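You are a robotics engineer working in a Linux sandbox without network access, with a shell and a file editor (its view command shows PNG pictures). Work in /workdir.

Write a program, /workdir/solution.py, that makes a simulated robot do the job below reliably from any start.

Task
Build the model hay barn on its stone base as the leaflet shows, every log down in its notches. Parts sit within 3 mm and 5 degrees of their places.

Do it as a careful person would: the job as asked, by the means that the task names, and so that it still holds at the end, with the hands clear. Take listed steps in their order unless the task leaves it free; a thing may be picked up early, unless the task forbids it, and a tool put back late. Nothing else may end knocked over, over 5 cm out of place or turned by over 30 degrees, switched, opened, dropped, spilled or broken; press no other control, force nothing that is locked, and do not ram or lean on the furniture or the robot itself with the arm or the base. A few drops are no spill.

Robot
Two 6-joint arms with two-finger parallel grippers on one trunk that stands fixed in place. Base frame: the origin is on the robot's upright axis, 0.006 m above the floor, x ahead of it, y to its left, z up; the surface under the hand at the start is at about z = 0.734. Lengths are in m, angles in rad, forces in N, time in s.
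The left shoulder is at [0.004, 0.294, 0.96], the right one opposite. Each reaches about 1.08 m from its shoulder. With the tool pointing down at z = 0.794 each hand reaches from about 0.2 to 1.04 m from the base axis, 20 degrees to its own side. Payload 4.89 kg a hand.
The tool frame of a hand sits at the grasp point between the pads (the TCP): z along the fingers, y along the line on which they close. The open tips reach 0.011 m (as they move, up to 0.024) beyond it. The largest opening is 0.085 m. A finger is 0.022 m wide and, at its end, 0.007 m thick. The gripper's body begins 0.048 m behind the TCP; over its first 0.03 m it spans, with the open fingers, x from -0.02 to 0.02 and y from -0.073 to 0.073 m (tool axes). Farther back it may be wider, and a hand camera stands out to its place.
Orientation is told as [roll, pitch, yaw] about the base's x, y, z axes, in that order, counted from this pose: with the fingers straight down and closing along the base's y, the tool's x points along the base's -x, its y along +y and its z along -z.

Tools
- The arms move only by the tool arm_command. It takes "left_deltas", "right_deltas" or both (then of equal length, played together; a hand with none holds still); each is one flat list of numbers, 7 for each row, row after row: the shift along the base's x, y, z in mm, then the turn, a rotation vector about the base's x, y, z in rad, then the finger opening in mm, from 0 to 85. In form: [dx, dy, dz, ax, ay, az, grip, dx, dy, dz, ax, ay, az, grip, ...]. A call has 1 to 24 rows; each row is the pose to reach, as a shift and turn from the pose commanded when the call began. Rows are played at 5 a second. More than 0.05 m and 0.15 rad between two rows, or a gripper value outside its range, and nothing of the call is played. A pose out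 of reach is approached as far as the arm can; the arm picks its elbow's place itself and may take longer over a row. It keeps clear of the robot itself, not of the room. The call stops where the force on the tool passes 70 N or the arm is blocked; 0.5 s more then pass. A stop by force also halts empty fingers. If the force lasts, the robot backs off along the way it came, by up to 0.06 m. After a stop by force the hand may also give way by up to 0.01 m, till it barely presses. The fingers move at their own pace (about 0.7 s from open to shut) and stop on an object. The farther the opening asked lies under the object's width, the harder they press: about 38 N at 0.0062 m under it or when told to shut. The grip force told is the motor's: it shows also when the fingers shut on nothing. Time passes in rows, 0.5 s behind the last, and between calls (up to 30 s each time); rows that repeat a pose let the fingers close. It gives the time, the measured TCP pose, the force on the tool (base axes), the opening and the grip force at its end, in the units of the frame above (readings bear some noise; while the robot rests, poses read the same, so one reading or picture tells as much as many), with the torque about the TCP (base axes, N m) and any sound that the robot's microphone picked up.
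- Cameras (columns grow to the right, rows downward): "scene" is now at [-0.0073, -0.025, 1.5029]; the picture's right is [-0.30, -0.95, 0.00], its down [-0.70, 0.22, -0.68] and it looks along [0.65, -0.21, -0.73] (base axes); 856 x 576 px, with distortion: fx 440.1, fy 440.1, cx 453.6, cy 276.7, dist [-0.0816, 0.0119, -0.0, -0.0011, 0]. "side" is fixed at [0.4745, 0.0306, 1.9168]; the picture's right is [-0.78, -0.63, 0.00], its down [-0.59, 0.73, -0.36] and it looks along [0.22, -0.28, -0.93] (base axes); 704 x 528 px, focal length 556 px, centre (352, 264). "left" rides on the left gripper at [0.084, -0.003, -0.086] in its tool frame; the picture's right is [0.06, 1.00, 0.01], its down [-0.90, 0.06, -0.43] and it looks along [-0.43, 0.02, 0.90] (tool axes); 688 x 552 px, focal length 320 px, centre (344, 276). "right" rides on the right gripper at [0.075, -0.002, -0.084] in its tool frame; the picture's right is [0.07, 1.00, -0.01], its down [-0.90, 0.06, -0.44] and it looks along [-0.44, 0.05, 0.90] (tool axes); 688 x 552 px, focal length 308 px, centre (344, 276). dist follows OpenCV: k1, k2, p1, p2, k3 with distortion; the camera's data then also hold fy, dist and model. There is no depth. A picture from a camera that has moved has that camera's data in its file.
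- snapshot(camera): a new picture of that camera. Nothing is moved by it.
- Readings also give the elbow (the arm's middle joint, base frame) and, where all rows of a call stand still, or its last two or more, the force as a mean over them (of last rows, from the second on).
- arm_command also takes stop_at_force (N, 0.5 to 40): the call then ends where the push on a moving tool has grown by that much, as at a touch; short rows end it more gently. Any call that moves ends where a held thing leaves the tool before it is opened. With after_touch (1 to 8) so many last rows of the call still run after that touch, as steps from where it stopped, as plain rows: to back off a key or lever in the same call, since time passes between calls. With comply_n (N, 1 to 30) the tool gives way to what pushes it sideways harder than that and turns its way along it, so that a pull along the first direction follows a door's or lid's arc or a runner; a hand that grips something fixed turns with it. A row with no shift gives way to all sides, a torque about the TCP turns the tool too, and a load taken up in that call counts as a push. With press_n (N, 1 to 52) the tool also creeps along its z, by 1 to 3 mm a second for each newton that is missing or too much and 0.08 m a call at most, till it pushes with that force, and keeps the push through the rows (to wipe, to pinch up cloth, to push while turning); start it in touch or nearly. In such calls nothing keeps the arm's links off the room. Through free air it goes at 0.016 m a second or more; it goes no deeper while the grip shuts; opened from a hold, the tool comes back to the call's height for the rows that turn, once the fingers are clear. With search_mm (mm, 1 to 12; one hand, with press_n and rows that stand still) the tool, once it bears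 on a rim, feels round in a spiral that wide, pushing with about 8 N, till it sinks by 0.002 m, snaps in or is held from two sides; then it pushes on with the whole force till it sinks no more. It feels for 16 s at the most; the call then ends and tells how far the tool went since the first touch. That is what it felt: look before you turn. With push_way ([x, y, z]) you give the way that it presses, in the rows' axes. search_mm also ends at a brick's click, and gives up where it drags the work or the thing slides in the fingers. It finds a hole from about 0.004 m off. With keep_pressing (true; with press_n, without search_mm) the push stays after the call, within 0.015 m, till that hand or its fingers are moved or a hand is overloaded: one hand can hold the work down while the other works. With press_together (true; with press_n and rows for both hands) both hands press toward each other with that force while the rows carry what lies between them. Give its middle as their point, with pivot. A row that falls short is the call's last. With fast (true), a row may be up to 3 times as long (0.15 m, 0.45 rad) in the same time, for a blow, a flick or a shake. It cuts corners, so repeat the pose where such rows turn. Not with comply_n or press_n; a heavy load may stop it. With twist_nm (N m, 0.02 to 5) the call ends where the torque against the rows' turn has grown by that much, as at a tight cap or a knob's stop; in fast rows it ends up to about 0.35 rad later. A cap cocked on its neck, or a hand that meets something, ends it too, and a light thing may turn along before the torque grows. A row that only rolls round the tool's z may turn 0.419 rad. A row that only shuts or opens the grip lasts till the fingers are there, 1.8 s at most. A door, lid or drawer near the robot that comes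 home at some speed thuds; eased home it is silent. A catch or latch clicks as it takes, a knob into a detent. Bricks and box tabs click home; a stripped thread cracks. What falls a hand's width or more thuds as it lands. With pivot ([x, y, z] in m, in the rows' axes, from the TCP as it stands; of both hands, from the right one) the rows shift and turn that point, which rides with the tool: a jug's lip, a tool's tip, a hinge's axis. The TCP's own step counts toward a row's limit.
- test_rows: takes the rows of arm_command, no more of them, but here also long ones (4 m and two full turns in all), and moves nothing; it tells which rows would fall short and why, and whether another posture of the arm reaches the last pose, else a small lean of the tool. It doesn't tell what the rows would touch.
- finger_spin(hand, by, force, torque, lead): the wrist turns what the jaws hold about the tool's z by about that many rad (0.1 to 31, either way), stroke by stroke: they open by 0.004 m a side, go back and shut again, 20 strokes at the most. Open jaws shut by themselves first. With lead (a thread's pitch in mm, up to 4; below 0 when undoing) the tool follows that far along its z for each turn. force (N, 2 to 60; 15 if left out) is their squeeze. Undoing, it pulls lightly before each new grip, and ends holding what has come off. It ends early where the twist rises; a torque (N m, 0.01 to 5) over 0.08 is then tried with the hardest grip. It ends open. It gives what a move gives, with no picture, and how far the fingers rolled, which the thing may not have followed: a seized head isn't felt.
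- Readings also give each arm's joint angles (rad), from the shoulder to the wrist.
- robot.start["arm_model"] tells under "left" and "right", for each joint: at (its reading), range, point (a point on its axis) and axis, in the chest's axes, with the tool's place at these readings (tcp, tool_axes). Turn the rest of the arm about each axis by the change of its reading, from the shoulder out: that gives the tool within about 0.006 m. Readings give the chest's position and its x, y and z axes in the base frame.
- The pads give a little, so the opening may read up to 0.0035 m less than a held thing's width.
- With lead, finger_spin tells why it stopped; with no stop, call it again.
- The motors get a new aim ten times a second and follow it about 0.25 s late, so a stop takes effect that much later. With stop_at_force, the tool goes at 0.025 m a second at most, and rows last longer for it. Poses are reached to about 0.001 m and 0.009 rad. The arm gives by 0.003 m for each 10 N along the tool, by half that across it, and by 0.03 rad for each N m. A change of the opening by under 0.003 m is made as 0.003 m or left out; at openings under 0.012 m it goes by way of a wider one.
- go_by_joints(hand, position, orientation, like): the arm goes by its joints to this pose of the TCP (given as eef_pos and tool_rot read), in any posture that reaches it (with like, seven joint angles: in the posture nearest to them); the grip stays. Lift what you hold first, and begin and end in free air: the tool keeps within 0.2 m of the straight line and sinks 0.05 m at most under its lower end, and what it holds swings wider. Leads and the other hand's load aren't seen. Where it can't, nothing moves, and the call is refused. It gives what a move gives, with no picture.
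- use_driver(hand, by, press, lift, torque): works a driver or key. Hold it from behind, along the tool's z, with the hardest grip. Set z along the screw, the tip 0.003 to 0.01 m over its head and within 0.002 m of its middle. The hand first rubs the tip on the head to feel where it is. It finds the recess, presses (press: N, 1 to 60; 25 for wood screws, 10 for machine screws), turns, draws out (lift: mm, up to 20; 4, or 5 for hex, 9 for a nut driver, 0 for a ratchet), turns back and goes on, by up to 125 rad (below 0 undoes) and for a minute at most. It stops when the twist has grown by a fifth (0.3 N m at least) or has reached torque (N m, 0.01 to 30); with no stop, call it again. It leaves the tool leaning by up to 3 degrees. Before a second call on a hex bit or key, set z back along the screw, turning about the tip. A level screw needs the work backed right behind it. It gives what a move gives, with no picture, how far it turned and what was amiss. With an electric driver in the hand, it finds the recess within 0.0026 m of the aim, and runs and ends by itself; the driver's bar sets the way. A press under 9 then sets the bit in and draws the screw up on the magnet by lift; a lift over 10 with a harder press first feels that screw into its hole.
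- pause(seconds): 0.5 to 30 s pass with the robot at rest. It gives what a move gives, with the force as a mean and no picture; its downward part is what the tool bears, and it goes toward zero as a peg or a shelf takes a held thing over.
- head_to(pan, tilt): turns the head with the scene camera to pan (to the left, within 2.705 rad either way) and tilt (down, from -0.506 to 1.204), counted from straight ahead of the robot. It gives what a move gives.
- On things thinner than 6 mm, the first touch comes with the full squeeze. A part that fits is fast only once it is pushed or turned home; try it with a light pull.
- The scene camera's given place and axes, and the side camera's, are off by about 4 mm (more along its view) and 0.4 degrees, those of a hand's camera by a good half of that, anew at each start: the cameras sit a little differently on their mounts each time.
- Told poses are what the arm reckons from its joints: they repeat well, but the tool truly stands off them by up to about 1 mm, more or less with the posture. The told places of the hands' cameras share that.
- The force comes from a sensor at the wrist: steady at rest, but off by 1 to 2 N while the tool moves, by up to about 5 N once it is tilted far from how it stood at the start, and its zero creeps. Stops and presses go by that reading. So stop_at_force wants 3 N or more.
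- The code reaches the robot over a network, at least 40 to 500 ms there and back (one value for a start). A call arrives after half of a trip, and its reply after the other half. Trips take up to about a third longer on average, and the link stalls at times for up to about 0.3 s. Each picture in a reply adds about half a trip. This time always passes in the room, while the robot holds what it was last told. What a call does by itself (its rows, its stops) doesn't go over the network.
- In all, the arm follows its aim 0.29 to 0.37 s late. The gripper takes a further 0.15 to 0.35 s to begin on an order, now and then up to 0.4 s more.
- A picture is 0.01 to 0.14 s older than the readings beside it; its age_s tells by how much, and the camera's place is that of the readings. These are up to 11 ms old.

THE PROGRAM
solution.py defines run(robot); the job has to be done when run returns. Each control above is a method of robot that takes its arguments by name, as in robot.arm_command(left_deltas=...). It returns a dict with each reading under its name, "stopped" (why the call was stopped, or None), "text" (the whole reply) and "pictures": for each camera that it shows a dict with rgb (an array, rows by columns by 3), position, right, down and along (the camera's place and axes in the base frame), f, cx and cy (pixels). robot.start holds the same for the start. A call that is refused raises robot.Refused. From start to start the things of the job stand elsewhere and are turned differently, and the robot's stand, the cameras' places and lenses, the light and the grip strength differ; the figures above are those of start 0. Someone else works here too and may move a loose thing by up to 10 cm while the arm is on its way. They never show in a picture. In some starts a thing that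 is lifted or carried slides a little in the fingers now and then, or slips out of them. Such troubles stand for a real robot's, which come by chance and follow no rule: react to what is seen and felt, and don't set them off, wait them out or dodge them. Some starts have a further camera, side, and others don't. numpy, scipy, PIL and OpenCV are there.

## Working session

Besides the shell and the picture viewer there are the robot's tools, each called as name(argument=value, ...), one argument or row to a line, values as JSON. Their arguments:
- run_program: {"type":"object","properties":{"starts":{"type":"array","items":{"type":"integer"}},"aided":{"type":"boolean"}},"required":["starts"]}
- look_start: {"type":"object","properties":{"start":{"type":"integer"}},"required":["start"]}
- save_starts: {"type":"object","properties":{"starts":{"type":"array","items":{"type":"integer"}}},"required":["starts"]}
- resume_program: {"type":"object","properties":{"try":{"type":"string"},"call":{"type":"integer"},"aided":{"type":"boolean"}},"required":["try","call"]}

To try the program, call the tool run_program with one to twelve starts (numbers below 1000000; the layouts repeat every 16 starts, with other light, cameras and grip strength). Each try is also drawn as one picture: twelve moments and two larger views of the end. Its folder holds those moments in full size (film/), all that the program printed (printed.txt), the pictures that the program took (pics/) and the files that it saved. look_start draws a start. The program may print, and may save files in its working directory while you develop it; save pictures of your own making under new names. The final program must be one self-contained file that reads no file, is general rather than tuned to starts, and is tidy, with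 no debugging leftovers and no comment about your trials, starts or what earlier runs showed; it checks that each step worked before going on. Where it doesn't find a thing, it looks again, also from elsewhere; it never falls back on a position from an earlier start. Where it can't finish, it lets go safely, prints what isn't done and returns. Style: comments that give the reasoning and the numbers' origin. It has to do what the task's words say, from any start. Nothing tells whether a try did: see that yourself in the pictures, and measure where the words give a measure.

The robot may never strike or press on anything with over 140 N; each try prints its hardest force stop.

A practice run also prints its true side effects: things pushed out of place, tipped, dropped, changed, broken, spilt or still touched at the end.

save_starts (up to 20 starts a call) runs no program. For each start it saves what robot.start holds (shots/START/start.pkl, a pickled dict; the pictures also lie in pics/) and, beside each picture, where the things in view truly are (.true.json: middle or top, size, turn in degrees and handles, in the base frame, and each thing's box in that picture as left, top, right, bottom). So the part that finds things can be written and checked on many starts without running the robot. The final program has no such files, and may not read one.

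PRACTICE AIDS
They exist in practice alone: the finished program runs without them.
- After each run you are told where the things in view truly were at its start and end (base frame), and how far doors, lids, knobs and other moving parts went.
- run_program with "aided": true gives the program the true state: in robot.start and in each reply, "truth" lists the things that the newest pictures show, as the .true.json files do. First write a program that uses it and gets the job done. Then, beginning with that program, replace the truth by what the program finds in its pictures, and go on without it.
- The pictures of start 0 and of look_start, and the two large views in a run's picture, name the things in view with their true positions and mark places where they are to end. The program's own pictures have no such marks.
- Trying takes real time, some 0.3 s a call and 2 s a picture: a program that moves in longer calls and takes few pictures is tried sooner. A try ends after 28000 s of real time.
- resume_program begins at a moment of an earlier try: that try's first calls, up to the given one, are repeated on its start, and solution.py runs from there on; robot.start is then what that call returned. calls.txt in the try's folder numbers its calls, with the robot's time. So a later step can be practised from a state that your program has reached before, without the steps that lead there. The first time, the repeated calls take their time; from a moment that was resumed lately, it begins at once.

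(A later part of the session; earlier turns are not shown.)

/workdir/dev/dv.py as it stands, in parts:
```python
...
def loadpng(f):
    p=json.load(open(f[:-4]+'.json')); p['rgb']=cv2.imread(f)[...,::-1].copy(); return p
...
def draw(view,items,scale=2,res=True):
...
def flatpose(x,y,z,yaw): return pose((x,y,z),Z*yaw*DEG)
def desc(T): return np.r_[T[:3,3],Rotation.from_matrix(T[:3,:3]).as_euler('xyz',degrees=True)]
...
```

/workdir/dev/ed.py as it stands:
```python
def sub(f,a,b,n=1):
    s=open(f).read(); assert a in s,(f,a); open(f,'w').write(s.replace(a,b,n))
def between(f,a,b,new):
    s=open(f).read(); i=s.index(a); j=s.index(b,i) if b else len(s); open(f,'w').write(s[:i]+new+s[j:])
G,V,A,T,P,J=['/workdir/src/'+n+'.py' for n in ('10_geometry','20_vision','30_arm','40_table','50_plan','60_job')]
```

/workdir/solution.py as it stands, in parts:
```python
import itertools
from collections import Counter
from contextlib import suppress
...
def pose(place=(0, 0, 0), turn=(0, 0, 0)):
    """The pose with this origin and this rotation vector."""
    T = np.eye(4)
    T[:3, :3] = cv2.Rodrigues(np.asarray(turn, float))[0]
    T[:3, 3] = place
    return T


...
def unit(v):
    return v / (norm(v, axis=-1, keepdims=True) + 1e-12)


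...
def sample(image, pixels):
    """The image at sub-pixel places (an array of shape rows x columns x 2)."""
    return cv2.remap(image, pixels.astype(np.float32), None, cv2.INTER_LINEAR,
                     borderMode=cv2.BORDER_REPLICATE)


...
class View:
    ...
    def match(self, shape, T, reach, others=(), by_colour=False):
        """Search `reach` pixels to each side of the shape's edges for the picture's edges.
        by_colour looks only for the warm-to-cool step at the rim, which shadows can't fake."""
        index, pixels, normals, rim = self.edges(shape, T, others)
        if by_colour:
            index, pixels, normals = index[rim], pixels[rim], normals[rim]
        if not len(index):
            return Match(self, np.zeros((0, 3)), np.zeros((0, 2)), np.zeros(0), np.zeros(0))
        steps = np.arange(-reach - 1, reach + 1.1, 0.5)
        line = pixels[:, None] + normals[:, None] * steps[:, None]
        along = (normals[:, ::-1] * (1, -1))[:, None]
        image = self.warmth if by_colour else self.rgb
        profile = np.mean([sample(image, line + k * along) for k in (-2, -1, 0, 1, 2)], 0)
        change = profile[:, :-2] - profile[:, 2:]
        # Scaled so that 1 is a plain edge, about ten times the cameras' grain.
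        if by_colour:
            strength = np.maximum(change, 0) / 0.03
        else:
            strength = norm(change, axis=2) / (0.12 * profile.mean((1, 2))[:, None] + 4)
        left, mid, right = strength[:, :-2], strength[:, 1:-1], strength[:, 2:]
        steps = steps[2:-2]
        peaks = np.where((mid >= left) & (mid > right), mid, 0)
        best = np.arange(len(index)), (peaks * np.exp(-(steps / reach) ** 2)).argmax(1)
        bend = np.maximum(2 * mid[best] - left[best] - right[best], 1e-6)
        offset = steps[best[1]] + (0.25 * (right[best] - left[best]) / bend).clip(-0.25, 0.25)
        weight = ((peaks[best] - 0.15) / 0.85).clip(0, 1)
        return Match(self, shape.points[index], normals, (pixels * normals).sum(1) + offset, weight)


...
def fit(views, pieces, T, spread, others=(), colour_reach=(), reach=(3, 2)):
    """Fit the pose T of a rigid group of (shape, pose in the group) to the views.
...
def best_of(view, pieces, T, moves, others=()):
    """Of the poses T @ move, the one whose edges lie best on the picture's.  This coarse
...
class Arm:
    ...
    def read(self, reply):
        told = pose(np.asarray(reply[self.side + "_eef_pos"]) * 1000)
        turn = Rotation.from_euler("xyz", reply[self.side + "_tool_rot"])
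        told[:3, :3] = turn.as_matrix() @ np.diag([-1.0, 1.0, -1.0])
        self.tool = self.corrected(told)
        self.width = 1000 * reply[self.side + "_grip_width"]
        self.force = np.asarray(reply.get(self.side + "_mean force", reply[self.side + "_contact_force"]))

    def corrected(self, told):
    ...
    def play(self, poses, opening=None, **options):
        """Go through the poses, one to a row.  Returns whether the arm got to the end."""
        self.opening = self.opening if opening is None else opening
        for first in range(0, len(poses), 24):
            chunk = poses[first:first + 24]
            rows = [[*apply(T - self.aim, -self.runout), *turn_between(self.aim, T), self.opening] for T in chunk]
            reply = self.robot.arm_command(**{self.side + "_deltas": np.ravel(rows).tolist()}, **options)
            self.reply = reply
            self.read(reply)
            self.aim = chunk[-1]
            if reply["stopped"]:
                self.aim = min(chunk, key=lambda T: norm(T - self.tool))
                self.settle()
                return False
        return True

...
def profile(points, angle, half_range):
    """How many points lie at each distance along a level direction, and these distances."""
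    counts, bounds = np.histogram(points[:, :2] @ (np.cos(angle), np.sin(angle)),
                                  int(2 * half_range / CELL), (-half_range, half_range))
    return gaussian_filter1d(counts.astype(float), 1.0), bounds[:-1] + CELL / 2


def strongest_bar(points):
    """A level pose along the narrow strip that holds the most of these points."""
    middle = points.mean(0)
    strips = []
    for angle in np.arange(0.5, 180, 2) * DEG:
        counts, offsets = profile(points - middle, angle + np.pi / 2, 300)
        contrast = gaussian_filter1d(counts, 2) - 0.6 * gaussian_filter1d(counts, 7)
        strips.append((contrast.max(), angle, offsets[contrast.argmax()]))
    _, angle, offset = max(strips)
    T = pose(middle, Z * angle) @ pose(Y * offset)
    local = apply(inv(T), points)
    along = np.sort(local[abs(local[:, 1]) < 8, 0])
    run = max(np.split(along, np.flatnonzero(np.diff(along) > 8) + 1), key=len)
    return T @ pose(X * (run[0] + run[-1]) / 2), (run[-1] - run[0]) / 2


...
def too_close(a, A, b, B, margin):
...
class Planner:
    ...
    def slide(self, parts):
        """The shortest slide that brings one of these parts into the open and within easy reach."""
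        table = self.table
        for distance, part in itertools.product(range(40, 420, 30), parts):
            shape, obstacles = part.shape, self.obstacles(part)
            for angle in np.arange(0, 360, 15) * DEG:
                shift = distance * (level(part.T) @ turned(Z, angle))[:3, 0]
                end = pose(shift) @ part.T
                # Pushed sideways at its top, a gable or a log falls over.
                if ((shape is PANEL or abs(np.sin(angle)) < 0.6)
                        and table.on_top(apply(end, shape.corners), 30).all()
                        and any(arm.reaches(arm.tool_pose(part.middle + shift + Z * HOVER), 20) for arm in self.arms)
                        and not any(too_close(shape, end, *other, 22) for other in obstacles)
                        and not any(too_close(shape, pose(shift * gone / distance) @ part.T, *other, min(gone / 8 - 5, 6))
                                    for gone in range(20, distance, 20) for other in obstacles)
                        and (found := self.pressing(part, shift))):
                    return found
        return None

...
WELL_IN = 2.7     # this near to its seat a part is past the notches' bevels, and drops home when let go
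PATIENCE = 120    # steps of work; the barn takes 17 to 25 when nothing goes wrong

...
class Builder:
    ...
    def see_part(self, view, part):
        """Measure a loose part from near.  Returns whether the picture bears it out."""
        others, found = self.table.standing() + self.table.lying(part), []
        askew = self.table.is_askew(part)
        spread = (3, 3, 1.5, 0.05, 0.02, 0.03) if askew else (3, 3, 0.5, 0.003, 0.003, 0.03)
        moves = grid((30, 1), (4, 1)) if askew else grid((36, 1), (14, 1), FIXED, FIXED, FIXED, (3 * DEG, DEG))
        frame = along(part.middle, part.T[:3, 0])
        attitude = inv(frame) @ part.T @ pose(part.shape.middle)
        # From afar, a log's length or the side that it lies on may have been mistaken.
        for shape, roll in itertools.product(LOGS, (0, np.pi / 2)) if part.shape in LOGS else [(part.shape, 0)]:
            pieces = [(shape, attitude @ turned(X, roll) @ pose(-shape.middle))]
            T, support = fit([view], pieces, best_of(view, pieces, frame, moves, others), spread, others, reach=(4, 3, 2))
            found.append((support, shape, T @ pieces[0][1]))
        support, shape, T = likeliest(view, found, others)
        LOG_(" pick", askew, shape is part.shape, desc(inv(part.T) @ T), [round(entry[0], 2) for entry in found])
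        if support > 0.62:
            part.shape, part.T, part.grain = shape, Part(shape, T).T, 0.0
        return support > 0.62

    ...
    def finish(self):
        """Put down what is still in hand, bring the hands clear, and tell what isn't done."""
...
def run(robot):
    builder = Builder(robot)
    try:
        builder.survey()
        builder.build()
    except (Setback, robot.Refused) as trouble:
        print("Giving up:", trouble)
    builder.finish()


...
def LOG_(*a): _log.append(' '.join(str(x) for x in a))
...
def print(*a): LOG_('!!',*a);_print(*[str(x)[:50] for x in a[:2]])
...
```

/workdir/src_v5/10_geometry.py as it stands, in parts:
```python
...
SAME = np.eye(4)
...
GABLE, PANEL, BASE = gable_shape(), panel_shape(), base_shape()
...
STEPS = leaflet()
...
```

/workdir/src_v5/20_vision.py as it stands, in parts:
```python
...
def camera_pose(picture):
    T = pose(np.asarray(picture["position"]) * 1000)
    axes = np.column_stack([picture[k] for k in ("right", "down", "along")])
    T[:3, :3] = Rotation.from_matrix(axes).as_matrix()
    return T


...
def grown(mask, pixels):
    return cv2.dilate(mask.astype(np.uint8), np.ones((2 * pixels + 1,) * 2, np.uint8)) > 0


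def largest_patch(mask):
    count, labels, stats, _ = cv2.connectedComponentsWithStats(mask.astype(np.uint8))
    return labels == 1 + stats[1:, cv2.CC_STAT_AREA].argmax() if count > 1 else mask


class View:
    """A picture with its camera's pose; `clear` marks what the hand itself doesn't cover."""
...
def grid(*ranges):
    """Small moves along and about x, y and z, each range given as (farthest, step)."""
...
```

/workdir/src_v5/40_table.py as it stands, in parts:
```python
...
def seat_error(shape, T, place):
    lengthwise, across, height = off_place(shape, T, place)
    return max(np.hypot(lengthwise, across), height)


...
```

```bash
cd /workdir && cat > /tmp/e.py <<'EOF'
exec(open('/workdir/dev/ed.py').read())
sub(G,'import itertools\n','''"""Build the model hay barn on its stone base.

The leaflet asks for three rounds of two short and two long logs, then the two
gables, the ridge log and the two roof panels.

Every thing is located by fitting the edges of a model of it to the pictures:
first roughly with the head's camera, then from near with those of the hands.
A part is measured just before it is taken, again in the fingers, and once more
over its seat, in one picture with the timbers that it goes on, so that the
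errors of arm and camera cancel.  It is lowered by touch, and counts as built
only when a further picture shows it down in its notches.  What has been moved
or has slipped out is looked for anew, and taken up however it lies.
"""

import itertools
''')
sub(V,'''        along = (normals[:, ::-1] * (1, -1))[:, None]
''','''        tangents = (normals[:, ::-1] * (1, -1))[:, None]
''')
sub(V,'line + k * along)','line + k * tangents)')
sub(V,'''        profile = np.mean([sample(image''','''        section = np.mean([sample(image''')
sub(V,'change = profile[:, :-2] - profile[:, 2:]','change = section[:, :-2] - section[:, 2:]')
sub(V,'0.12 * profile.mean','0.12 * section.mean')
sub(T,'''    along = np.sort(local[abs(local[:, 1]) < 8, 0])
    run = max(np.split(along, np.flatnonzero(np.diff(along) > 8) + 1), key=len)
    return T @ pose(X * (run[0] + run[-1]) / 2), (run[-1] - run[0]) / 2
''','''    xs = np.sort(local[abs(local[:, 1]) < 8, 0])
    xs = max(np.split(xs, np.flatnonzero(np.diff(xs) > 8) + 1), key=len)   # the longest unbroken stretch
    return T @ pose(X * (xs[0] + xs[-1]) / 2), (xs[-1] - xs[0]) / 2
''')
sub(T,'"""A level pose along the narrow strip that holds the most of these points."""','"""A level pose along the narrow strip that holds the most of these points, and half its length."""')
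sub(A,'''reply[self.side + "_contact_force"]))
''','''reply[self.side + "_contact_force"]))  # LOG_
''')
sub(A,'self.reply = reply\n','self.reply = reply  # LOG_\n')
sub(J,'PATIENCE = 120    # steps of work; the barn takes 17 to 25 when nothing goes wrong','PATIENCE = 120    # steps of work: each of the 17 parts takes one or two, and each setback a few more')
sub(J,'''        print("Giving up:", trouble)
    builder.finish()''','''        print("Giving up:", trouble)
    finally:
        builder.finish()''')
EOF
python /tmp/e.py; cat > mkfinal.sh <<'EOF'
cat src/*.py | grep -v LOG_ > solution.py; python -m py_compile solution.py; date
EOF
sh mkfinal.sh; awk 'length>120{print FILENAME": "FNR": "length}' solution.py; cat > dev/unused.py <<'EOF'
import ast,re,collections
src=open('/workdir/solution.py').read();t=ast.parse(src)
loads=collections.Counter(n.id for n in ast.walk(t) if isinstance(n,ast.Name) and isinstance(n.ctx,ast.Load))
attrs=collections.Counter(n.attr for n in ast.walk(t) if isinstance(n,ast.Attribute) and isinstance(n.ctx,ast.Load))
glob=set()
for n in t.body:
    if isinstance(n,(ast.FunctionDef,ast.ClassDef)): glob.add(n.name)
    elif isinstance(n,(ast.Import,ast.ImportFrom)): glob|={a.asname or a.name for a in n.names}
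    elif isinstance(n,ast.Assign): glob|={m.id for x in n.targets for m in ast.walk(x) if isinstance(m,ast.Name)}
print('unused globals',[g for g in glob if not loads[g]])
print('unused attrs',{n.attr for n in ast.walk(t) if isinstance(n,ast.Attribute) and isinstance(n.ctx,ast.Store) and not attrs[n.attr]})
for c in ast.walk(t):
    if isinstance(c,ast.ClassDef):
        for f in c.body:
            if isinstance(f,ast.FunctionDef) and not attrs[f.name] and f.name!='__init__': print('unused method',f.name)
    if isinstance(c,ast.FunctionDef):
        st={n.id for n in ast.walk(c) if isinstance(n,ast.Name) and isinstance(n.ctx,ast.Store)}|{a.arg for a in c.args.args}|{n.name for n in ast.walk(c) if isinstance(n,ast.FunctionDef) and n is not c}
        ld={n.id for n in ast.walk(c) if isinstance(n,ast.Name) and isinstance(n.ctx,ast.Load)}
        if st-ld-{'_','self'}: print('unused local',c.name,st-ld-{'_','self'})
        if st&glob: print('shadow',c.name,st&glob)
EOF
python dev/unused.py; wc solution.py
```

```text
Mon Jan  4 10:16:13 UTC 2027
solution.py: 1360: 122
solution.py: 1689: 122
unused globals ['run']
unused attrs set()
unused local hides {'eye'}
  2020  13312 104181 solution.py
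```

```bash
cd /workdir && sed -n '1360p;1689p' solution.py; cat > /tmp/e.py <<'EOF'
exec(open('/workdir/dev/ed.py').read())
sub(P,'''                        and not any(too_close(shape, pose(shift * gone / distance) @ part.T, *other, min(gone / 8 - 5, 6))
''','''                        and not any(too_close(shape, pose(gone * unit(shift)) @ part.T, *other, min(gone / 8 - 5, 6))
''')
sub(J,'''            T, support = fit([view], pieces, best_of(view, pieces, frame, moves, others), spread, others, reach=(4, 3, 2))
''','''            T = best_of(view, pieces, frame, moves, others)
            T, support = fit([view], pieces, T, spread, others, reach=(4, 3, 2))
''')
EOF
python /tmp/e.py; sh mkfinal.sh; grep -n "LOG_\|reply\b" solution.py | head
```

```text
                        and not any(too_close(shape, pose(shift * gone / distance) @ part.T, *other, min(gone / 8 - 5, 6))
            T, support = fit([view], pieces, best_of(view, pieces, frame, moves, others), spread, others, reach=(4, 3, 2))
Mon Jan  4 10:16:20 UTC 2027
624:    def read(self, reply):
625:        told = pose(np.asarray(reply[self.side + "_eef_pos"]) * 1000)
626:        turn = Rotation.from_euler("xyz", reply[self.side + "_tool_rot"])
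629:        self.width = 1000 * reply[self.side + "_grip_width"]
704:            reply = self.robot.arm_command(**{self.side + "_deltas": np.ravel(rows).tolist()}, **options)
705:            self.read(reply)
707:            if reply["stopped"]:
```

run_program(
  starts=[431,432,433,434,435,436,437,438],
)

```text
start 431: the program ran to its end; ended at 695 s after 347 calls; force stops 0; side effects: none; picture: runs/029_start431/film.png
truly, at the start (base frame, m): barn base middle [0.812, -0.164, 0.764], turned -102.0 degrees; short log middle [0.794, -0.709, 0.759], turned 81.0 degrees; short log middle [0.692, -0.689, 0.759], turned 79.0 degrees; long log middle [0.703, -0.516, 0.759], turned -168.0 degrees; long log middle [0.719, -0.414, 0.759], turned -5.0 degrees; short log middle [0.838, -0.385, 0.759], turned 170.0 degrees; short log middle [0.798, -0.583, 0.759], turned -25.0 degrees; long log middle [0.942, -0.681, 0.759], turned 69.0 degrees; long log middle [0.974, -0.55, 0.759], turned 173.0 degrees; short log middle [1.025, -0.461, 0.759], turned -21.0 degrees; short log middle [0.706, 0.087, 0.759], turned -16.0 degrees; long log middle [0.935, 0.347, 0.759], turned -179.0 degrees; long log middle [0.758, 0.021, 0.759], turned 0.0 degrees; long log middle [0.64, -0.116, 0.759], turned 64.0 degrees; gable middle [0.793, 0.157, 0.77], turned -8.0 degrees; roof panel middle [1.05, 0.137, 0.758], turned 157.0 degrees
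truly, at the end (base frame, m): barn base middle [0.812, -0.164, 0.764], turned -102.0 degrees; short log middle [0.798, -0.228, 0.826], turned 167.0 degrees; short log middle [0.827, -0.1, 0.803], turned 167.0 degrees; long log middle [0.856, -0.173, 0.815], turned -103.0 degrees; long log middle [0.77, -0.154, 0.815], turned 77.0 degrees; short log middle [0.799, -0.228, 0.781], turned 167.0 degrees; short log middle [0.798, -0.228, 0.803], turned -13.0 degrees; long log middle [0.813, -0.163, 0.882], turned 77.0 degrees; long log middle [0.856, -0.173, 0.837], turned -103.0 degrees; short log middle [0.827, -0.099, 0.826], turned -13.0 degrees; short log middle [0.827, -0.099, 0.781], turned -13.0 degrees; long log middle [0.77, -0.154, 0.837], turned 77.0 degrees; long log middle [0.856, -0.173, 0.792], turned 77.0 degrees; long log middle [0.77, -0.154, 0.792], turned 78.0 degrees; gable middle [0.827, -0.099, 0.86], turned -13.0 degrees; roof panel middle [0.865, -0.176, 0.876], turned -102.0 degrees
The barn is built.

start 432: the program ran to its end; ended at 613 s after 294 calls; force stops 0; side effects: none; picture: runs/029_start432/film.png
truly, at the start (base frame, m): barn base middle [0.599, -0.148, 0.75], turned 135.0 degrees; short log middle [0.741, 0.115, 0.745], turned -176.0 degrees; short log middle [0.782, -0.477, 0.745], turned -26.0 degrees; long log middle [0.674, -0.697, 0.745], turned 171.0 degrees; long log middle [0.68, -0.646, 0.745], turned 180.0 degrees; short log middle [0.849, -0.611, 0.745], turned -2.0 degrees; short log middle [0.651, -0.579, 0.745], turned 3.0 degrees; long log middle [0.679, -0.514, 0.745], turned 165.0 degrees; long log middle [0.984, -0.568, 0.745], turned -67.0 degrees; short log middle [0.911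, -0.711, 0.745], turned 148.0 degrees; short log middle [0.67, -0.33, 0.745], turned -165.0 degrees; long log middle [0.737, 0.064, 0.745], turned -6.0 degrees; long log middle [0.719, 0.004, 0.745], turned 1.0 degrees; long log middle [0.783, -0.257, 0.745], turned -87.0 degrees; gable middle [0.652, 0.162, 0.756], turned -173.0 degrees; roof panel middle [0.907, 0.07, 0.744], turned -84.0 degrees
truly, at the end (base frame, m): barn base middle [0.599, -0.148, 0.75], turned 135.0 degrees; short log middle [0.552, -0.101, 0.767], turned -135.0 degrees; short log middle [0.646, -0.194, 0.789], turned 45.0 degrees; long log middle [0.629, -0.116, 0.823], turned 135.0 degrees; long log middle [0.567, -0.179, 0.823], turned 135.0 degrees; short log middle [0.646, -0.194, 0.812], turned 46.0 degrees; short log middle [0.552, -0.101, 0.789], turned 45.0 degrees; long log middle [0.568, -0.179, 0.801], turned 136.0 degrees; long log middle [0.598, -0.148, 0.868], turned -45.0 degrees; short log middle [0.552, -0.101, 0.812], turned -135.0 degrees; short log middle [0.646, -0.194, 0.767], turned -134.0 degrees; long log middle [0.568, -0.179, 0.778], turned -45.0 degrees; long log middle [0.63, -0.116, 0.778], turned -45.0 degrees; long log middle [0.63, -0.117, 0.801], turned -45.0 degrees; gable middle [0.551, -0.101, 0.846], turned -135.0 degrees; roof panel middle [0.561, -0.185, 0.862], turned -45.0 degrees
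The barn is built.

start 433: the program ran to its end; ended at 759 s after 321 calls; force stops 0; side effects: none; picture: runs/029_start433/film.png
truly, at the start (base frame, m): barn base middle [0.745, -0.024, 0.754], turned -88.0 degrees; short log middle [1.091, -0.401, 0.749], turned -32.0 degrees; short log middle [0.707, -0.503, 0.749], turned 13.0 degrees; long log middle [0.806, -0.308, 0.749], turned 8.0 degrees; long log middle [0.746, 0.166, 0.749], turned 9.0 degrees; short log middle [0.764, -0.187, 0.749], turned 171.0 degrees; short log middle [0.725, -0.253, 0.749], turned 177.0 degrees; long log middle [0.749, 0.243, 0.749], turned 5.0 degrees; long log middle [0.481, 0.287, 0.749], turned 4.0 degrees; short log middle [1.025, -0.28, 0.749], turned -152.0 degrees; short log middle [0.577, 0.079, 0.749], turned -116.0 degrees; long log middle [0.959, -0.461, 0.749], turned -59.0 degrees; long log middle [0.75, -0.418, 0.749], turned 179.0 degrees; long log middle [0.567, -0.407, 0.749], turned 41.0 degrees; gable middle [0.689, 0.452, 0.76], turned 162.0 degrees; roof panel middle [0.962, 0.356, 0.748], turned -30.0 degrees
truly, at the end (base frame, m): barn base middle [0.745, -0.024, 0.754], turned -88.0 degrees; short log middle [0.743, 0.042, 0.815], turned 1.0 degrees; short log middle [0.743, 0.043, 0.793], turned 2.0 degrees; long log middle [0.789, -0.023, 0.804], turned 91.0 degrees; long log middle [0.701, -0.025, 0.781], turned -88.0 degrees; short log middle [0.747, -0.09, 0.77], turned -178.0 degrees; short log middle [0.746, -0.089, 0.793], turned -178.0 degrees; long log middle [0.789, -0.022, 0.781], turned -88.0 degrees; long log middle [0.701, -0.025, 0.804], turned -89.0 degrees; short log middle [0.746, -0.09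, 0.815], turned -179.0 degrees; short log middle [0.743, 0.042, 0.77], turned -178.0 degrees; long log middle [0.745, -0.024, 0.872], turned 92.0 degrees; long log middle [0.7, -0.026, 0.827], turned -88.0 degrees; long log middle [0.788, -0.023, 0.827], turned 91.0 degrees; gable middle [0.746, -0.091, 0.849], turned -178.0 degrees; roof panel middle [0.691, -0.025, 0.865], turned -88.0 degrees
The barn is built.

start 434: the program ran to its end; ended at 672 s after 320 calls; force stops 0; side effects: none; picture: runs/029_start434/film.png
truly, at the start (base frame, m): barn base middle [0.658, -0.166, 0.754], turned -2.0 degrees; short log middle [0.792, -0.573, 0.749], turned -32.0 degrees; short log middle [0.592, -0.366, 0.749], turned 18.0 degrees; long log middle [0.547, -0.479, 0.749], turned 165.0 degrees; long log middle [0.658, 0.109, 0.749], turned -176.0 degrees; short log middle [0.846, -0.666, 0.749], turned 178.0 degrees; short log middle [0.956, -0.53, 0.749], turned 13.0 degrees; long log middle [0.817, -0.434, 0.749], turned -152.0 degrees; long log middle [0.671, 0.158, 0.749], turned -171.0 degrees; short log middle [0.642, -0.667, 0.749], turned 83.0 degrees; short log middle [0.629, -0.558, 0.749], turned -20.0 degrees; long log middle [0.53, -0.611, 0.749], turned -72.0 degrees; long log middle [0.667, 0.051, 0.749], turned 10.0 degrees; long log middle [0.782, -0.018, 0.749], turned 4.0 degrees; gable middle [0.82, 0.216, 0.76], turned -90.0 degrees; roof panel middle [0.991, 0.185, 0.748], turned 161.0 degrees
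truly, at the end (base frame, m): barn base middle [0.658, -0.166, 0.754], turned -2.0 degrees; short log middle [0.724, -0.169, 0.793], turned 88.0 degrees; short log middle [0.592, -0.164, 0.77], turned 88.0 degrees; long log middle [0.657, -0.211, 0.827], turned 178.0 degrees; long log middle [0.66, -0.123, 0.804], turned 178.0 degrees; short log middle [0.724, -0.169, 0.815], turned -92.0 degrees; short log middle [0.592, -0.164, 0.815], turned 88.0 degrees; long log middle [0.657, -0.211, 0.804], turned 178.0 degrees; long log middle [0.66, -0.122, 0.827], turned 178.0 degrees; short log middle [0.592, -0.164, 0.793], turned -92.0 degrees; short log middle [0.724, -0.169, 0.77], turned 88.0 degrees; long log middle [0.658, -0.166, 0.872], turned -2.0 degrees; long log middle [0.657, -0.211, 0.781], turned -2.0 degrees; long log middle [0.66, -0.123, 0.781], turned -2.0 degrees; gable middle [0.724, -0.169, 0.849], turned -92.0 degrees; roof panel middle [0.66, -0.113, 0.865], turned 178.0 degrees
the fingers didn't get hold of the short log
The barn is built.

start 435: the program ran to its end; ended at 709 s after 308 calls; force stops 0; side effects: none; picture: runs/029_start435/film.png
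truly, at the start (base frame, m): barn base middle [0.696, -0.103, 0.748], turned -82.0 degrees; short log middle [0.963, -0.359, 0.743], turned 154.0 degrees; short log middle [0.642, -0.361, 0.743], turned 10.0 degrees; long log middle [0.701, -0.449, 0.743], turned 155.0 degrees; long log middle [0.729, 0.109, 0.743], turned 1.0 degrees; short log middle [0.694, 0.063, 0.743], turned 5.0 degrees; short log middle [0.605, -0.625, 0.743], turned -64.0 degrees; long log middle [0.563, -0.5, 0.743], turned 174.0 degrees; long log middle [0.676, 0.151, 0.743], turned -173.0 degrees; short log middle [0.706, 0.209, 0.743], turned 172.0 degrees; short log middle [0.699, -0.292, 0.743], turned 12.0 degrees; long log middle [0.752, -0.593, 0.743], turned -135.0 degrees; long log middle [0.969, -0.534, 0.743], turned 88.0 degrees; long log middle [0.873, -0.483, 0.743], turned 93.0 degrees; gable middle [0.668, 0.282, 0.754], turned 17.0 degrees; roof panel middle [0.889, 0.135, 0.742], turned -95.0 degrees
truly, at the end (base frame, m): barn base middle [0.696, -0.103, 0.748], turned -82.0 degrees; short log middle [0.705, -0.168, 0.81], turned -172.0 degrees; short log middle [0.705, -0.168, 0.787], turned 8.0 degrees; long log middle [0.652, -0.108, 0.799], turned -82.0 degrees; long log middle [0.74, -0.096, 0.776], turned -82.0 degrees; short log middle [0.687, -0.037, 0.765], turned 8.0 degrees; short log middle [0.686, -0.037, 0.81], turned 8.0 degrees; long log middle [0.739, -0.096, 0.799], turned -82.0 degrees; long log middle [0.653, -0.108, 0.776], turned 98.0 degrees; short log middle [0.687, -0.037, 0.787], turned -172.0 degrees; short log middle [0.706, -0.168, 0.765], turned 8.0 degrees; long log middle [0.652, -0.109, 0.821], turned -82.0 degrees; long log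 middle [0.696, -0.102, 0.866], turned -82.0 degrees; long log middle [0.739, -0.096, 0.821], turned -82.0 degrees; gable middle [0.686, -0.037, 0.844], turned 8.0 degrees; roof panel middle [0.643, -0.111, 0.86], turned -82.0 degrees
The barn is built.

start 436: the program ran to its end; ended at 989 s after 489 calls; force stops 0; side effects: none; picture: runs/029_start436/film.png
truly, at the start (base frame, m): barn base middle [0.699, -0.224, 0.749], turned 12.0 degrees; short log middle [0.539, -0.451, 0.744], turned 72.0 degrees; short log middle [0.746, -0.761, 0.744], turned -20.0 degrees; long log middle [0.758, -0.493, 0.744], turned 0.0 degrees; long log middle [0.738, 0.006, 0.744], turned 7.0 degrees; short log middle [0.883, -0.611, 0.744], turned 8.0 degrees; short log middle [0.904, -0.547, 0.744], turned 10.0 degrees; long log middle [0.892, -0.408, 0.744], turned -17.0 degrees; long log middle [0.655, -0.637, 0.744], turned 11.0 degrees; short log middle [1.014, -0.697, 0.744], turned 105.0 degrees; short log middle [0.708, -0.56, 0.744], turned 8.0 degrees; long log middle [0.764, 0.059, 0.744], turned 0.0 degrees; long log middle [0.772, 0.103, 0.744], turned -4.0 degrees; long log middle [0.82, -0.042, 0.744], turned 4.0 degrees; gable middle [0.797, 0.213, 0.755], turned -8.0 degrees; roof panel middle [1.012, 0.096, 0.743], turned -26.0 degrees
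truly, at the end (base frame, m): barn base middle [0.699, -0.224, 0.749], turned 12.0 degrees; short log middle [0.635, -0.238, 0.766], turned 102.0 degrees; short log middle [0.634, -0.238, 0.811], turned -78.0 degrees; long log middle [0.709, -0.267, 0.8], turned 12.0 degrees; long log middle [0.7, -0.224, 0.867], turned -168.0 degrees; short log middle [0.635, -0.238, 0.788], turned -78.0 degrees; short log middle [0.764, -0.21, 0.788], turned -78.0 degrees; long log middle [0.709, -0.267, 0.777], turned 12.0 degrees; long log middle [0.709, -0.267, 0.822], turned 12.0 degrees; short log middle [0.763, -0.21, 0.811], turned 102.0 degrees; short log middle [0.764, -0.21, 0.766], turned -78.0 degrees; long log middle [0.69, -0.181, 0.8], turned 12.0 degrees; long log middle [0.69, -0.181, 0.822], turned 12.0 degrees; long log middle [0.69, -0.181, 0.777], turned 12.0 degrees; gable middle [0.635, -0.238, 0.845], turned -78.0 degrees; roof panel middle [0.688, -0.172, 0.861], turned 12.0 degrees
a long log slipped out
a long log slipped out
The barn is built.

start 437: the program ran to its end; ended at 741 s after 371 calls; force stops 0; side effects: none; picture: runs/029_start437/film.png
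truly, at the start (base frame, m): barn base middle [0.848, -0.06, 0.753], turned -86.0 degrees; short log middle [0.823, 0.112, 0.748], turned -163.0 degrees; short log middle [0.743, -0.509, 0.748], turned 65.0 degrees; long log middle [0.676, 0.019, 0.748], turned -73.0 degrees; long log middle [0.765, -0.258, 0.748], turned 1.0 degrees; short log middle [1.07, -0.456, 0.748], turned 9.0 degrees; short log middle [0.945, -0.42, 0.748], turned 106.0 degrees; long log middle [0.791, -0.342, 0.748], turned -9.0 degrees; long log middle [0.841, 0.253, 0.748], turned -8.0 degrees; short log middle [0.831, 0.211, 0.748], turned 173.0 degrees; short log middle [0.895, -0.612, 0.748], turned -170.0 degrees; long log middle [0.866, 0.443, 0.748], turned -168.0 degrees; long log middle [0.781, -0.409, 0.748], turned 1.0 degrees; long log middle [1.089, -0.514, 0.748], turned -176.0 degrees; gable middle [0.848, 0.31, 0.759], turned -4.0 degrees; roof panel middle [1.09, 0.338, 0.747], turned -122.0 degrees
truly, at the end (base frame, m): barn base middle [0.848, -0.06, 0.753], turned -86.0 degrees; short log middle [0.843, 0.006, 0.769], turned -176.0 degrees; short log middle [0.852, -0.127, 0.792], turned 4.0 degrees; long log middle [0.804, -0.064, 0.78], turned -86.0 degrees; long log middle [0.892, -0.058, 0.78], turned 94.0 degrees; short log middle [0.843, 0.005, 0.814], turned 4.0 degrees; short log middle [0.852, -0.126, 0.769], turned -176.0 degrees; long log middle [0.804, -0.064, 0.803], turned 94.0 degrees; long log middle [0.803, -0.063, 0.826], turned -86.0 degrees; short log middle [0.843, 0.005, 0.792], turned -176.0 degrees; short log middle [0.851, -0.126, 0.814], turned -176.0 degrees; long log middle [0.891, -0.057, 0.826], turned 94.0 degrees; long log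 middle [0.891, -0.058, 0.803], turned 94.0 degrees; long log middle [0.847, -0.061, 0.871], turned -86.0 degrees; gable middle [0.842, 0.005, 0.848], turned 4.0 degrees; roof panel middle [0.793, -0.064, 0.864], turned 94.0 degrees
the roof panel is 3.6 mm off its place
Not on the barn: 1 x roof panel

start 438: the program ran to its end; ended at 784 s after 384 calls; force stops 0; side effects: none; picture: runs/029_start438/film.png
truly, at the start (base frame, m): barn base middle [0.71, -0.114, 0.749], turned -85.0 degrees; short log middle [0.757, 0.055, 0.744], turned 179.0 degrees; short log middle [0.609, -0.572, 0.744], turned 24.0 degrees; long log middle [0.632, -0.404, 0.744], turned -9.0 degrees; long log middle [0.803, -0.654, 0.744], turned -175.0 degrees; short log middle [0.884, -0.538, 0.744], turned -1.0 degrees; short log middle [0.952, -0.382, 0.744], turned -2.0 degrees; long log middle [0.713, -0.281, 0.744], turned -6.0 degrees; long log middle [0.75, 0.205, 0.744], turned -179.0 degrees; short log middle [0.922, -0.474, 0.744], turned -19.0 degrees; short log middle [0.621, -0.444, 0.744], turned -9.0 degrees; long log middle [0.833, 0.144, 0.744], turned -6.0 degrees; long log middle [0.747, 0.099, 0.744], turned -4.0 degrees; long log middle [0.721, -0.329, 0.744], turned 177.0 degrees; gable middle [0.695, 0.28, 0.755], turned 13.0 degrees; roof panel middle [1.037, 0.217, 0.743], turned 91.0 degrees
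truly, at the end (base frame, m): barn base middle [0.71, -0.114, 0.749], turned -85.0 degrees; short log middle [0.705, -0.048, 0.766], turned -175.0 degrees; short log middle [0.715, -0.18, 0.811], turned 4.0 degrees; long log middle [0.666, -0.118, 0.822], turned -85.0 degrees; long log middle [0.71, -0.115, 0.867], turned -85.0 degrees; short log middle [0.704, -0.048, 0.788], turned 4.0 degrees; short log middle [0.715, -0.18, 0.766], turned 4.0 degrees; long log middle [0.666, -0.118, 0.777], turned 95.0 degrees; long log middle [0.754, -0.111, 0.822], turned 95.0 degrees; short log middle [0.715, -0.18, 0.788], turned 4.0 degrees; short log middle [0.705, -0.049, 0.811], turned 4.0 degrees; long log middle [0.753, -0.111, 0.8], turned -86.0 degrees; long log middle [0.754, -0.111, 0.777], turned -85.0 degrees; long log middle [0.666, -0.118, 0.8], turned -86.0 degrees; gable middle [0.704, -0.049, 0.845], turned 5.0 degrees; roof panel middle [0.657, -0.119, 0.861], turned -85.0 degrees
a long log slipped out
The barn is built.
```

View /workdir/runs/029_start437/film.png

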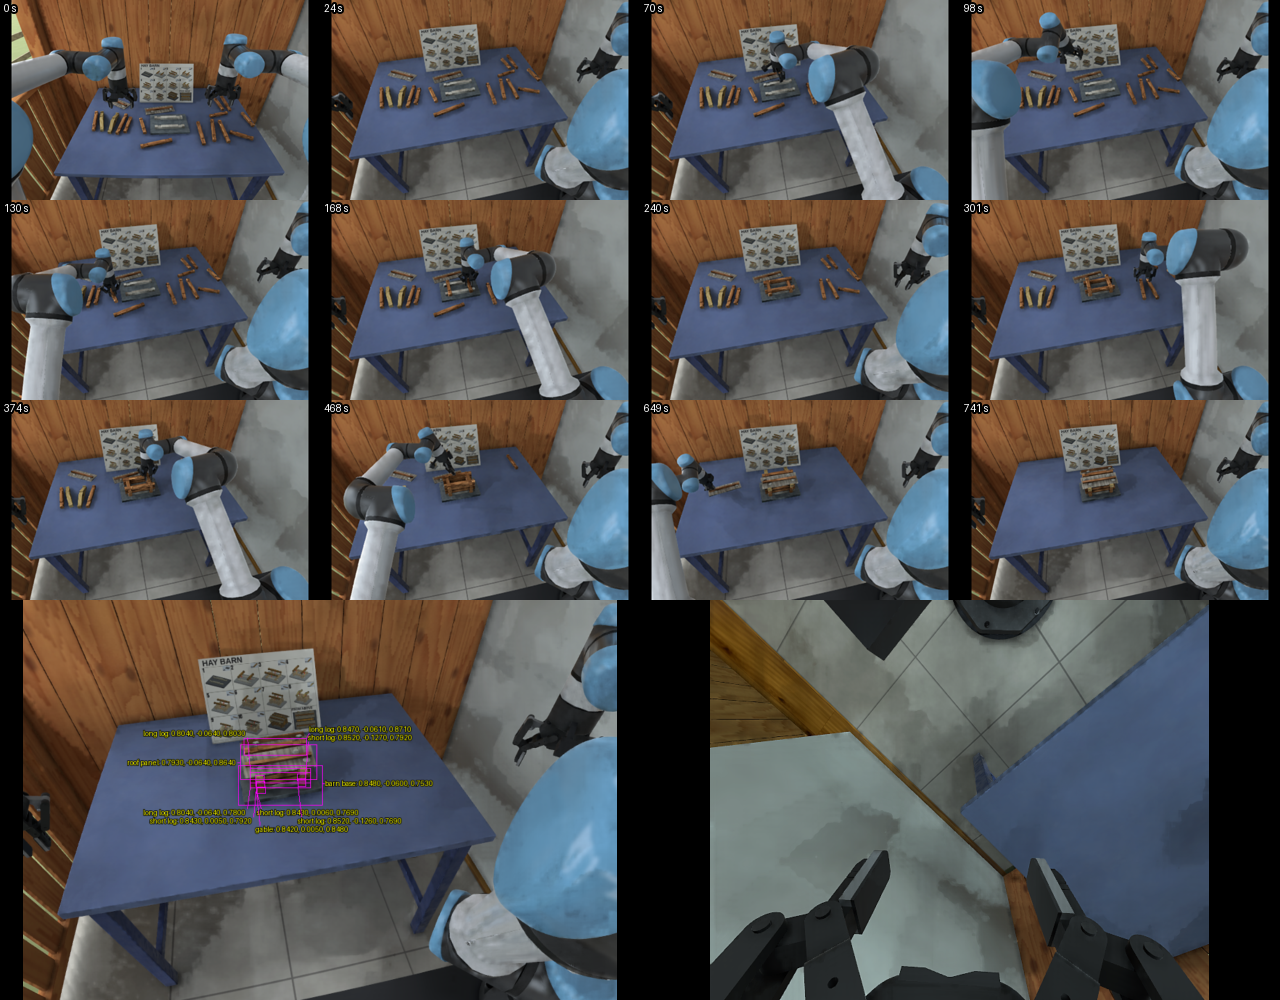

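```bash
cd /workdir && tail -75 runs/029_start437/calls.txt | tr '\n' ';'; ls runs/029_start437/pics | grep png | tail -40 | tr '\n' ' '
```

```text
297 607.7 s arm_command;298 609.4 s arm_command;299 609.5 s snapshot;300 615.2 s arm_command;301 615.3 s snapshot;302 619.4 s arm_command;303 620.5 s arm_command;304 622.2 s arm_command;305 623.8 s arm_command;306 623.9 s snapshot;307 627.4 s arm_command;308 627.5 s snapshot;309 629.6 s arm_command;310 633.8 s arm_command;311 639.4 s arm_command;312 644.9 s arm_command;313 648.6 s arm_command;314 650.7 s arm_command;315 654.4 s arm_command;316 654.5 s snapshot;317 656.1 s arm_command;318 656.3 s snapshot;319 657.9 s arm_command;320 658.0 s snapshot;321 659.6 s arm_command;322 659.7 s snapshot;323 661.3 s arm_command;324 661.4 s snapshot;325 668.8 s arm_command;326 668.9 s snapshot;327 671.0 s arm_command;328 674.1 s arm_command;329 675.8 s arm_command;330 677.5 s arm_command;331 677.6 s snapshot;332 681.9 s arm_command;333 682.0 s snapshot;334 685.8 s arm_command;335 687.5 s arm_command;336 689.0 s arm_command;337 689.1 s snapshot;338 694.0 s arm_command;339 698.6 s arm_command;340 698.7 s snapshot;341 700.8 s arm_command;342 700.9 s snapshot;343 702.5 s arm_command;344 702.6 s snapshot;345 704.2 s arm_command;346 704.3 s snapshot;347 705.9 s arm_command;348 706.0 s snapshot;349 707.6 s arm_command;350 707.7 s snapshot;351 711.7 s arm_command;352 711.8 s snapshot;353 713.4 s arm_command;354 713.5 s snapshot;355 715.1 s arm_command;356 715.2 s snapshot;357 716.8 s arm_command;358 717.0 s snapshot;359 718.6 s arm_command;360 718.7 s snapshot;361 725.1 s arm_command;362 725.2 s snapshot;363 726.8 s arm_command;364 726.9 s snapshot;365 728.5 s arm_command;366 728.6 s snapshot;367 730.2 s arm_command;368 730.3 s snapshot;369 731.9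 s arm_command;370 732.0 s snapshot;371 740.9 s arm_command;302_right.png 307_right.png 309_right.png 315_right.png 319_left.png 327_left.png 329_left.png 331_left.png 333_left.png 335_left.png 337_left.png 342_left.png 345_left.png 350_left.png 352_left.png 361_left.png 363_left.png 365_left.png 367_left.png 369_left.png 371_left.png 376_left.png 378_left.png 383_left.png 386_right.png 388_right.png 390_right.png 392_right.png 394_right.png 396_right.png 398_right.png 400_right.png 402_right.png 404_right.png 406_right.png 409_right.png 411_right.png 413_right.png 415_right.png 417_right.png 
```

```bash
cd /workdir && cat mont.py; python - <<'EOF'
import cv2,numpy as np
p='runs/029_start437/pics/'
ims=[cv2.imread(p+n+'.png') for n in '378_left 383_left 386_right 388_right'.split()]
cv2.imwrite('v/a.png',np.vstack([np.hstack(ims[:2]),np.hstack(ims[2:])]))
EOF
cat runs/029_start437/pics/383_left.json
```

```text
import sys
from PIL import Image
out=sys.argv[1]; cols=int(sys.argv[2]); w=int(sys.argv[3]); fs=sys.argv[4:]
ims=[Image.open(f).convert('RGB') for f in fs]
h=int(w*ims[0].height/ims[0].width)
M=Image.new('RGB',(cols*w,((len(ims)+cols-1)//cols)*h))
for i,m in enumerate(ims): M.paste(m.resize((w,h),Image.LANCZOS),((i%cols)*w,(i//cols)*h))
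M.save(out)
{"position": [0.9226, -0.0521, 1.0306], "right": [-0.9947, 0.0307, 0.0976], "down": [-0.0171, 0.8911, -0.4535], "along": [-0.1009, -0.4528, -0.8859], "f": 268.4, "cx": 344.0, "cy": 276.0, "age_s": 0.028}
```

View /workdir/v/a.png

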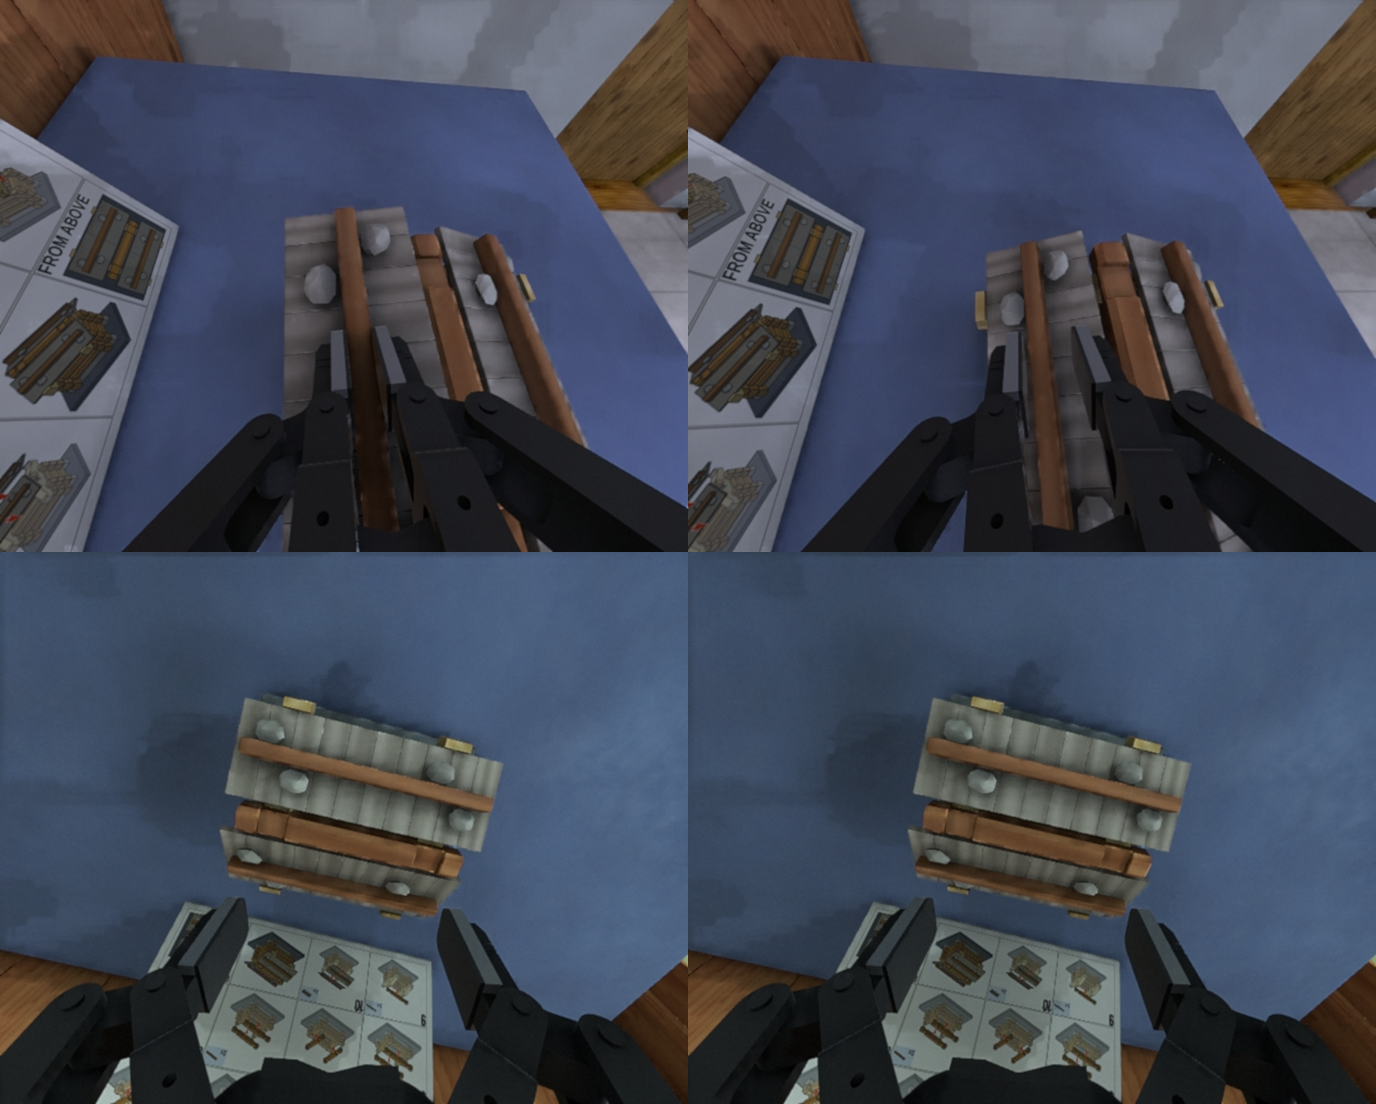

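```bash
cd /workdir && ls runs/029_start437/pics | head -24 | tr '\n' ' '; cat > dev/t45.py <<'EOF'
exec(open('/workdir/dev/dv.py').read())
R='/workdir/runs/029_start437/pics/'
barn=flatpose(847.8,-60.2,736.8,-86)
built=[(BASE,SAME)]+[(s,T) for s,ss in STEPS for T in ss]
far=max(built[-2:],key=lambda p:(barn@p[1])[0,3]);rest=[p for p in built if p is not far]
ims=[]
for n in ['383_left']+['%d_right'%i for i in (386,390,392,394,396)]:
    p=loadpng(R+n+'.png');v=View(p,camera_pose(p));v.clear=~grown(largest_patch(grown(v.light<30,2)&(np.arange(552)[:,None]>325)),8)
    if 'left' in n: v.clear[325:,300:440]=False
    T=best_of(v,built,barn,grid((6,1),(6,1),(6,2)))
    T,s=fit([v],rest[-4:],T,(3,3,3,.005,.005,.01),[(PANEL,T@far[1])],reach=(4,3,2))
    oth=[(sh,T@P) for sh,P in rest]
    for spread in((2,2,3,.02,.04,.02),(2,2,.3,.003,.003,.02)):
        P=best_of(v,[(PANEL,SAME)],T@far[1],grid((8,1),(2,1)),oth)
        P,s2=fit([v],[(PANEL,SAME)],P,spread,oth,reach=(6,3,2))
        print(n,desc(inv(barn)@T),round(s,2),desc(inv(T@far[1])@P),round(s2,2),round(seat_error(PANEL,P,T@far[1]),1))
    ims.append(draw(v,oth+[(PANEL,T@far[1])],3)[400:1200,600:1600])
cv2.imwrite('v/a.png',np.hstack(ims[:2]))
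EOF
python dev/t45.py
```

```text
000_left.json 000_left.png 000_right.json 000_right.png 000_scene.json 000_scene.png 000_side.json 000_side.png 001_left.json 001_left.png 002_right.json 002_right.png 003_left.json 003_left.png 005_right.json 005_right.png 009_scene.json 009_scene.png 012_right.json 012_right.png 016_left.json 016_left.png 019_left.json 019_left.png 383_left [ 0.07 -4.31  1.72 -0.37 -0.09 -0.54] 0.8 [ 2.32 -0.06 -1.4  -0.37 -0.58 -0.06] 0.83 2.3
383_left [ 0.07 -4.31  1.72 -0.37 -0.09 -0.54] 0.8 [ 2.09 -0.19 -0.08 -0.04  0.02  0.01] 0.82 2.1
386_right [-3.47 -0.3  -0.43 -0.01 -0.09 -0.15] 0.86 [ 2.75  0.85 -1.01  0.12  0.12  0.05] 0.87 2.9
386_right [-3.47 -0.3  -0.43 -0.01 -0.09 -0.15] 0.86 [ 2.51  0.01 -0.49  0.02 -0.01 -0.11] 0.86 2.6
390_right [-3.56 -0.04 -0.08  0.21 -0.05 -0.21] 0.88 [ 3.01  1.49 -1.22  0.15  0.04 -0.06] 0.91 3.4
390_right [-3.56 -0.04 -0.08  0.21 -0.05 -0.21] 0.88 [ 3.16 -0.07 -0.47  0.03 -0.08 -0.4 ] 0.89 3.4
392_right [-3.43 -0.46 -0.22 -0.03  0.1  -0.13] 0.87 [ 2.86  1.19 -1.14  0.26  0.04  0.08] 0.88 3.2
392_right [-3.43 -0.46 -0.22 -0.03  0.1  -0.13] 0.87 [ 2.79  0.23 -0.6   0.07  0.06  0.12] 0.84 2.9
394_right [-3.32 -0.28 -0.4   0.06  0.02 -0.12] 0.84 [ 2.74  0.9  -1.2   0.14  0.09  0.02] 0.88 2.9
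394_right [-3.32 -0.28 -0.4   0.06  0.02 -0.12] 0.84 [ 2.52  0.18 -0.61  0.01 -0.03 -0.15] 0.84 2.6
396_right [-2.93 -0.6   0.23 -0.1  -0.14 -0.21] 0.84 [ 2.32  0.91 -1.08  0.36  0.1  -0.04] 0.86 2.5
396_right [-2.93 -0.6   0.23 -0.1  -0.14 -0.21] 0.84 [ 2.28 -0.13 -0.42  0.09 -0.11 -0.34] 0.83 2.5
```

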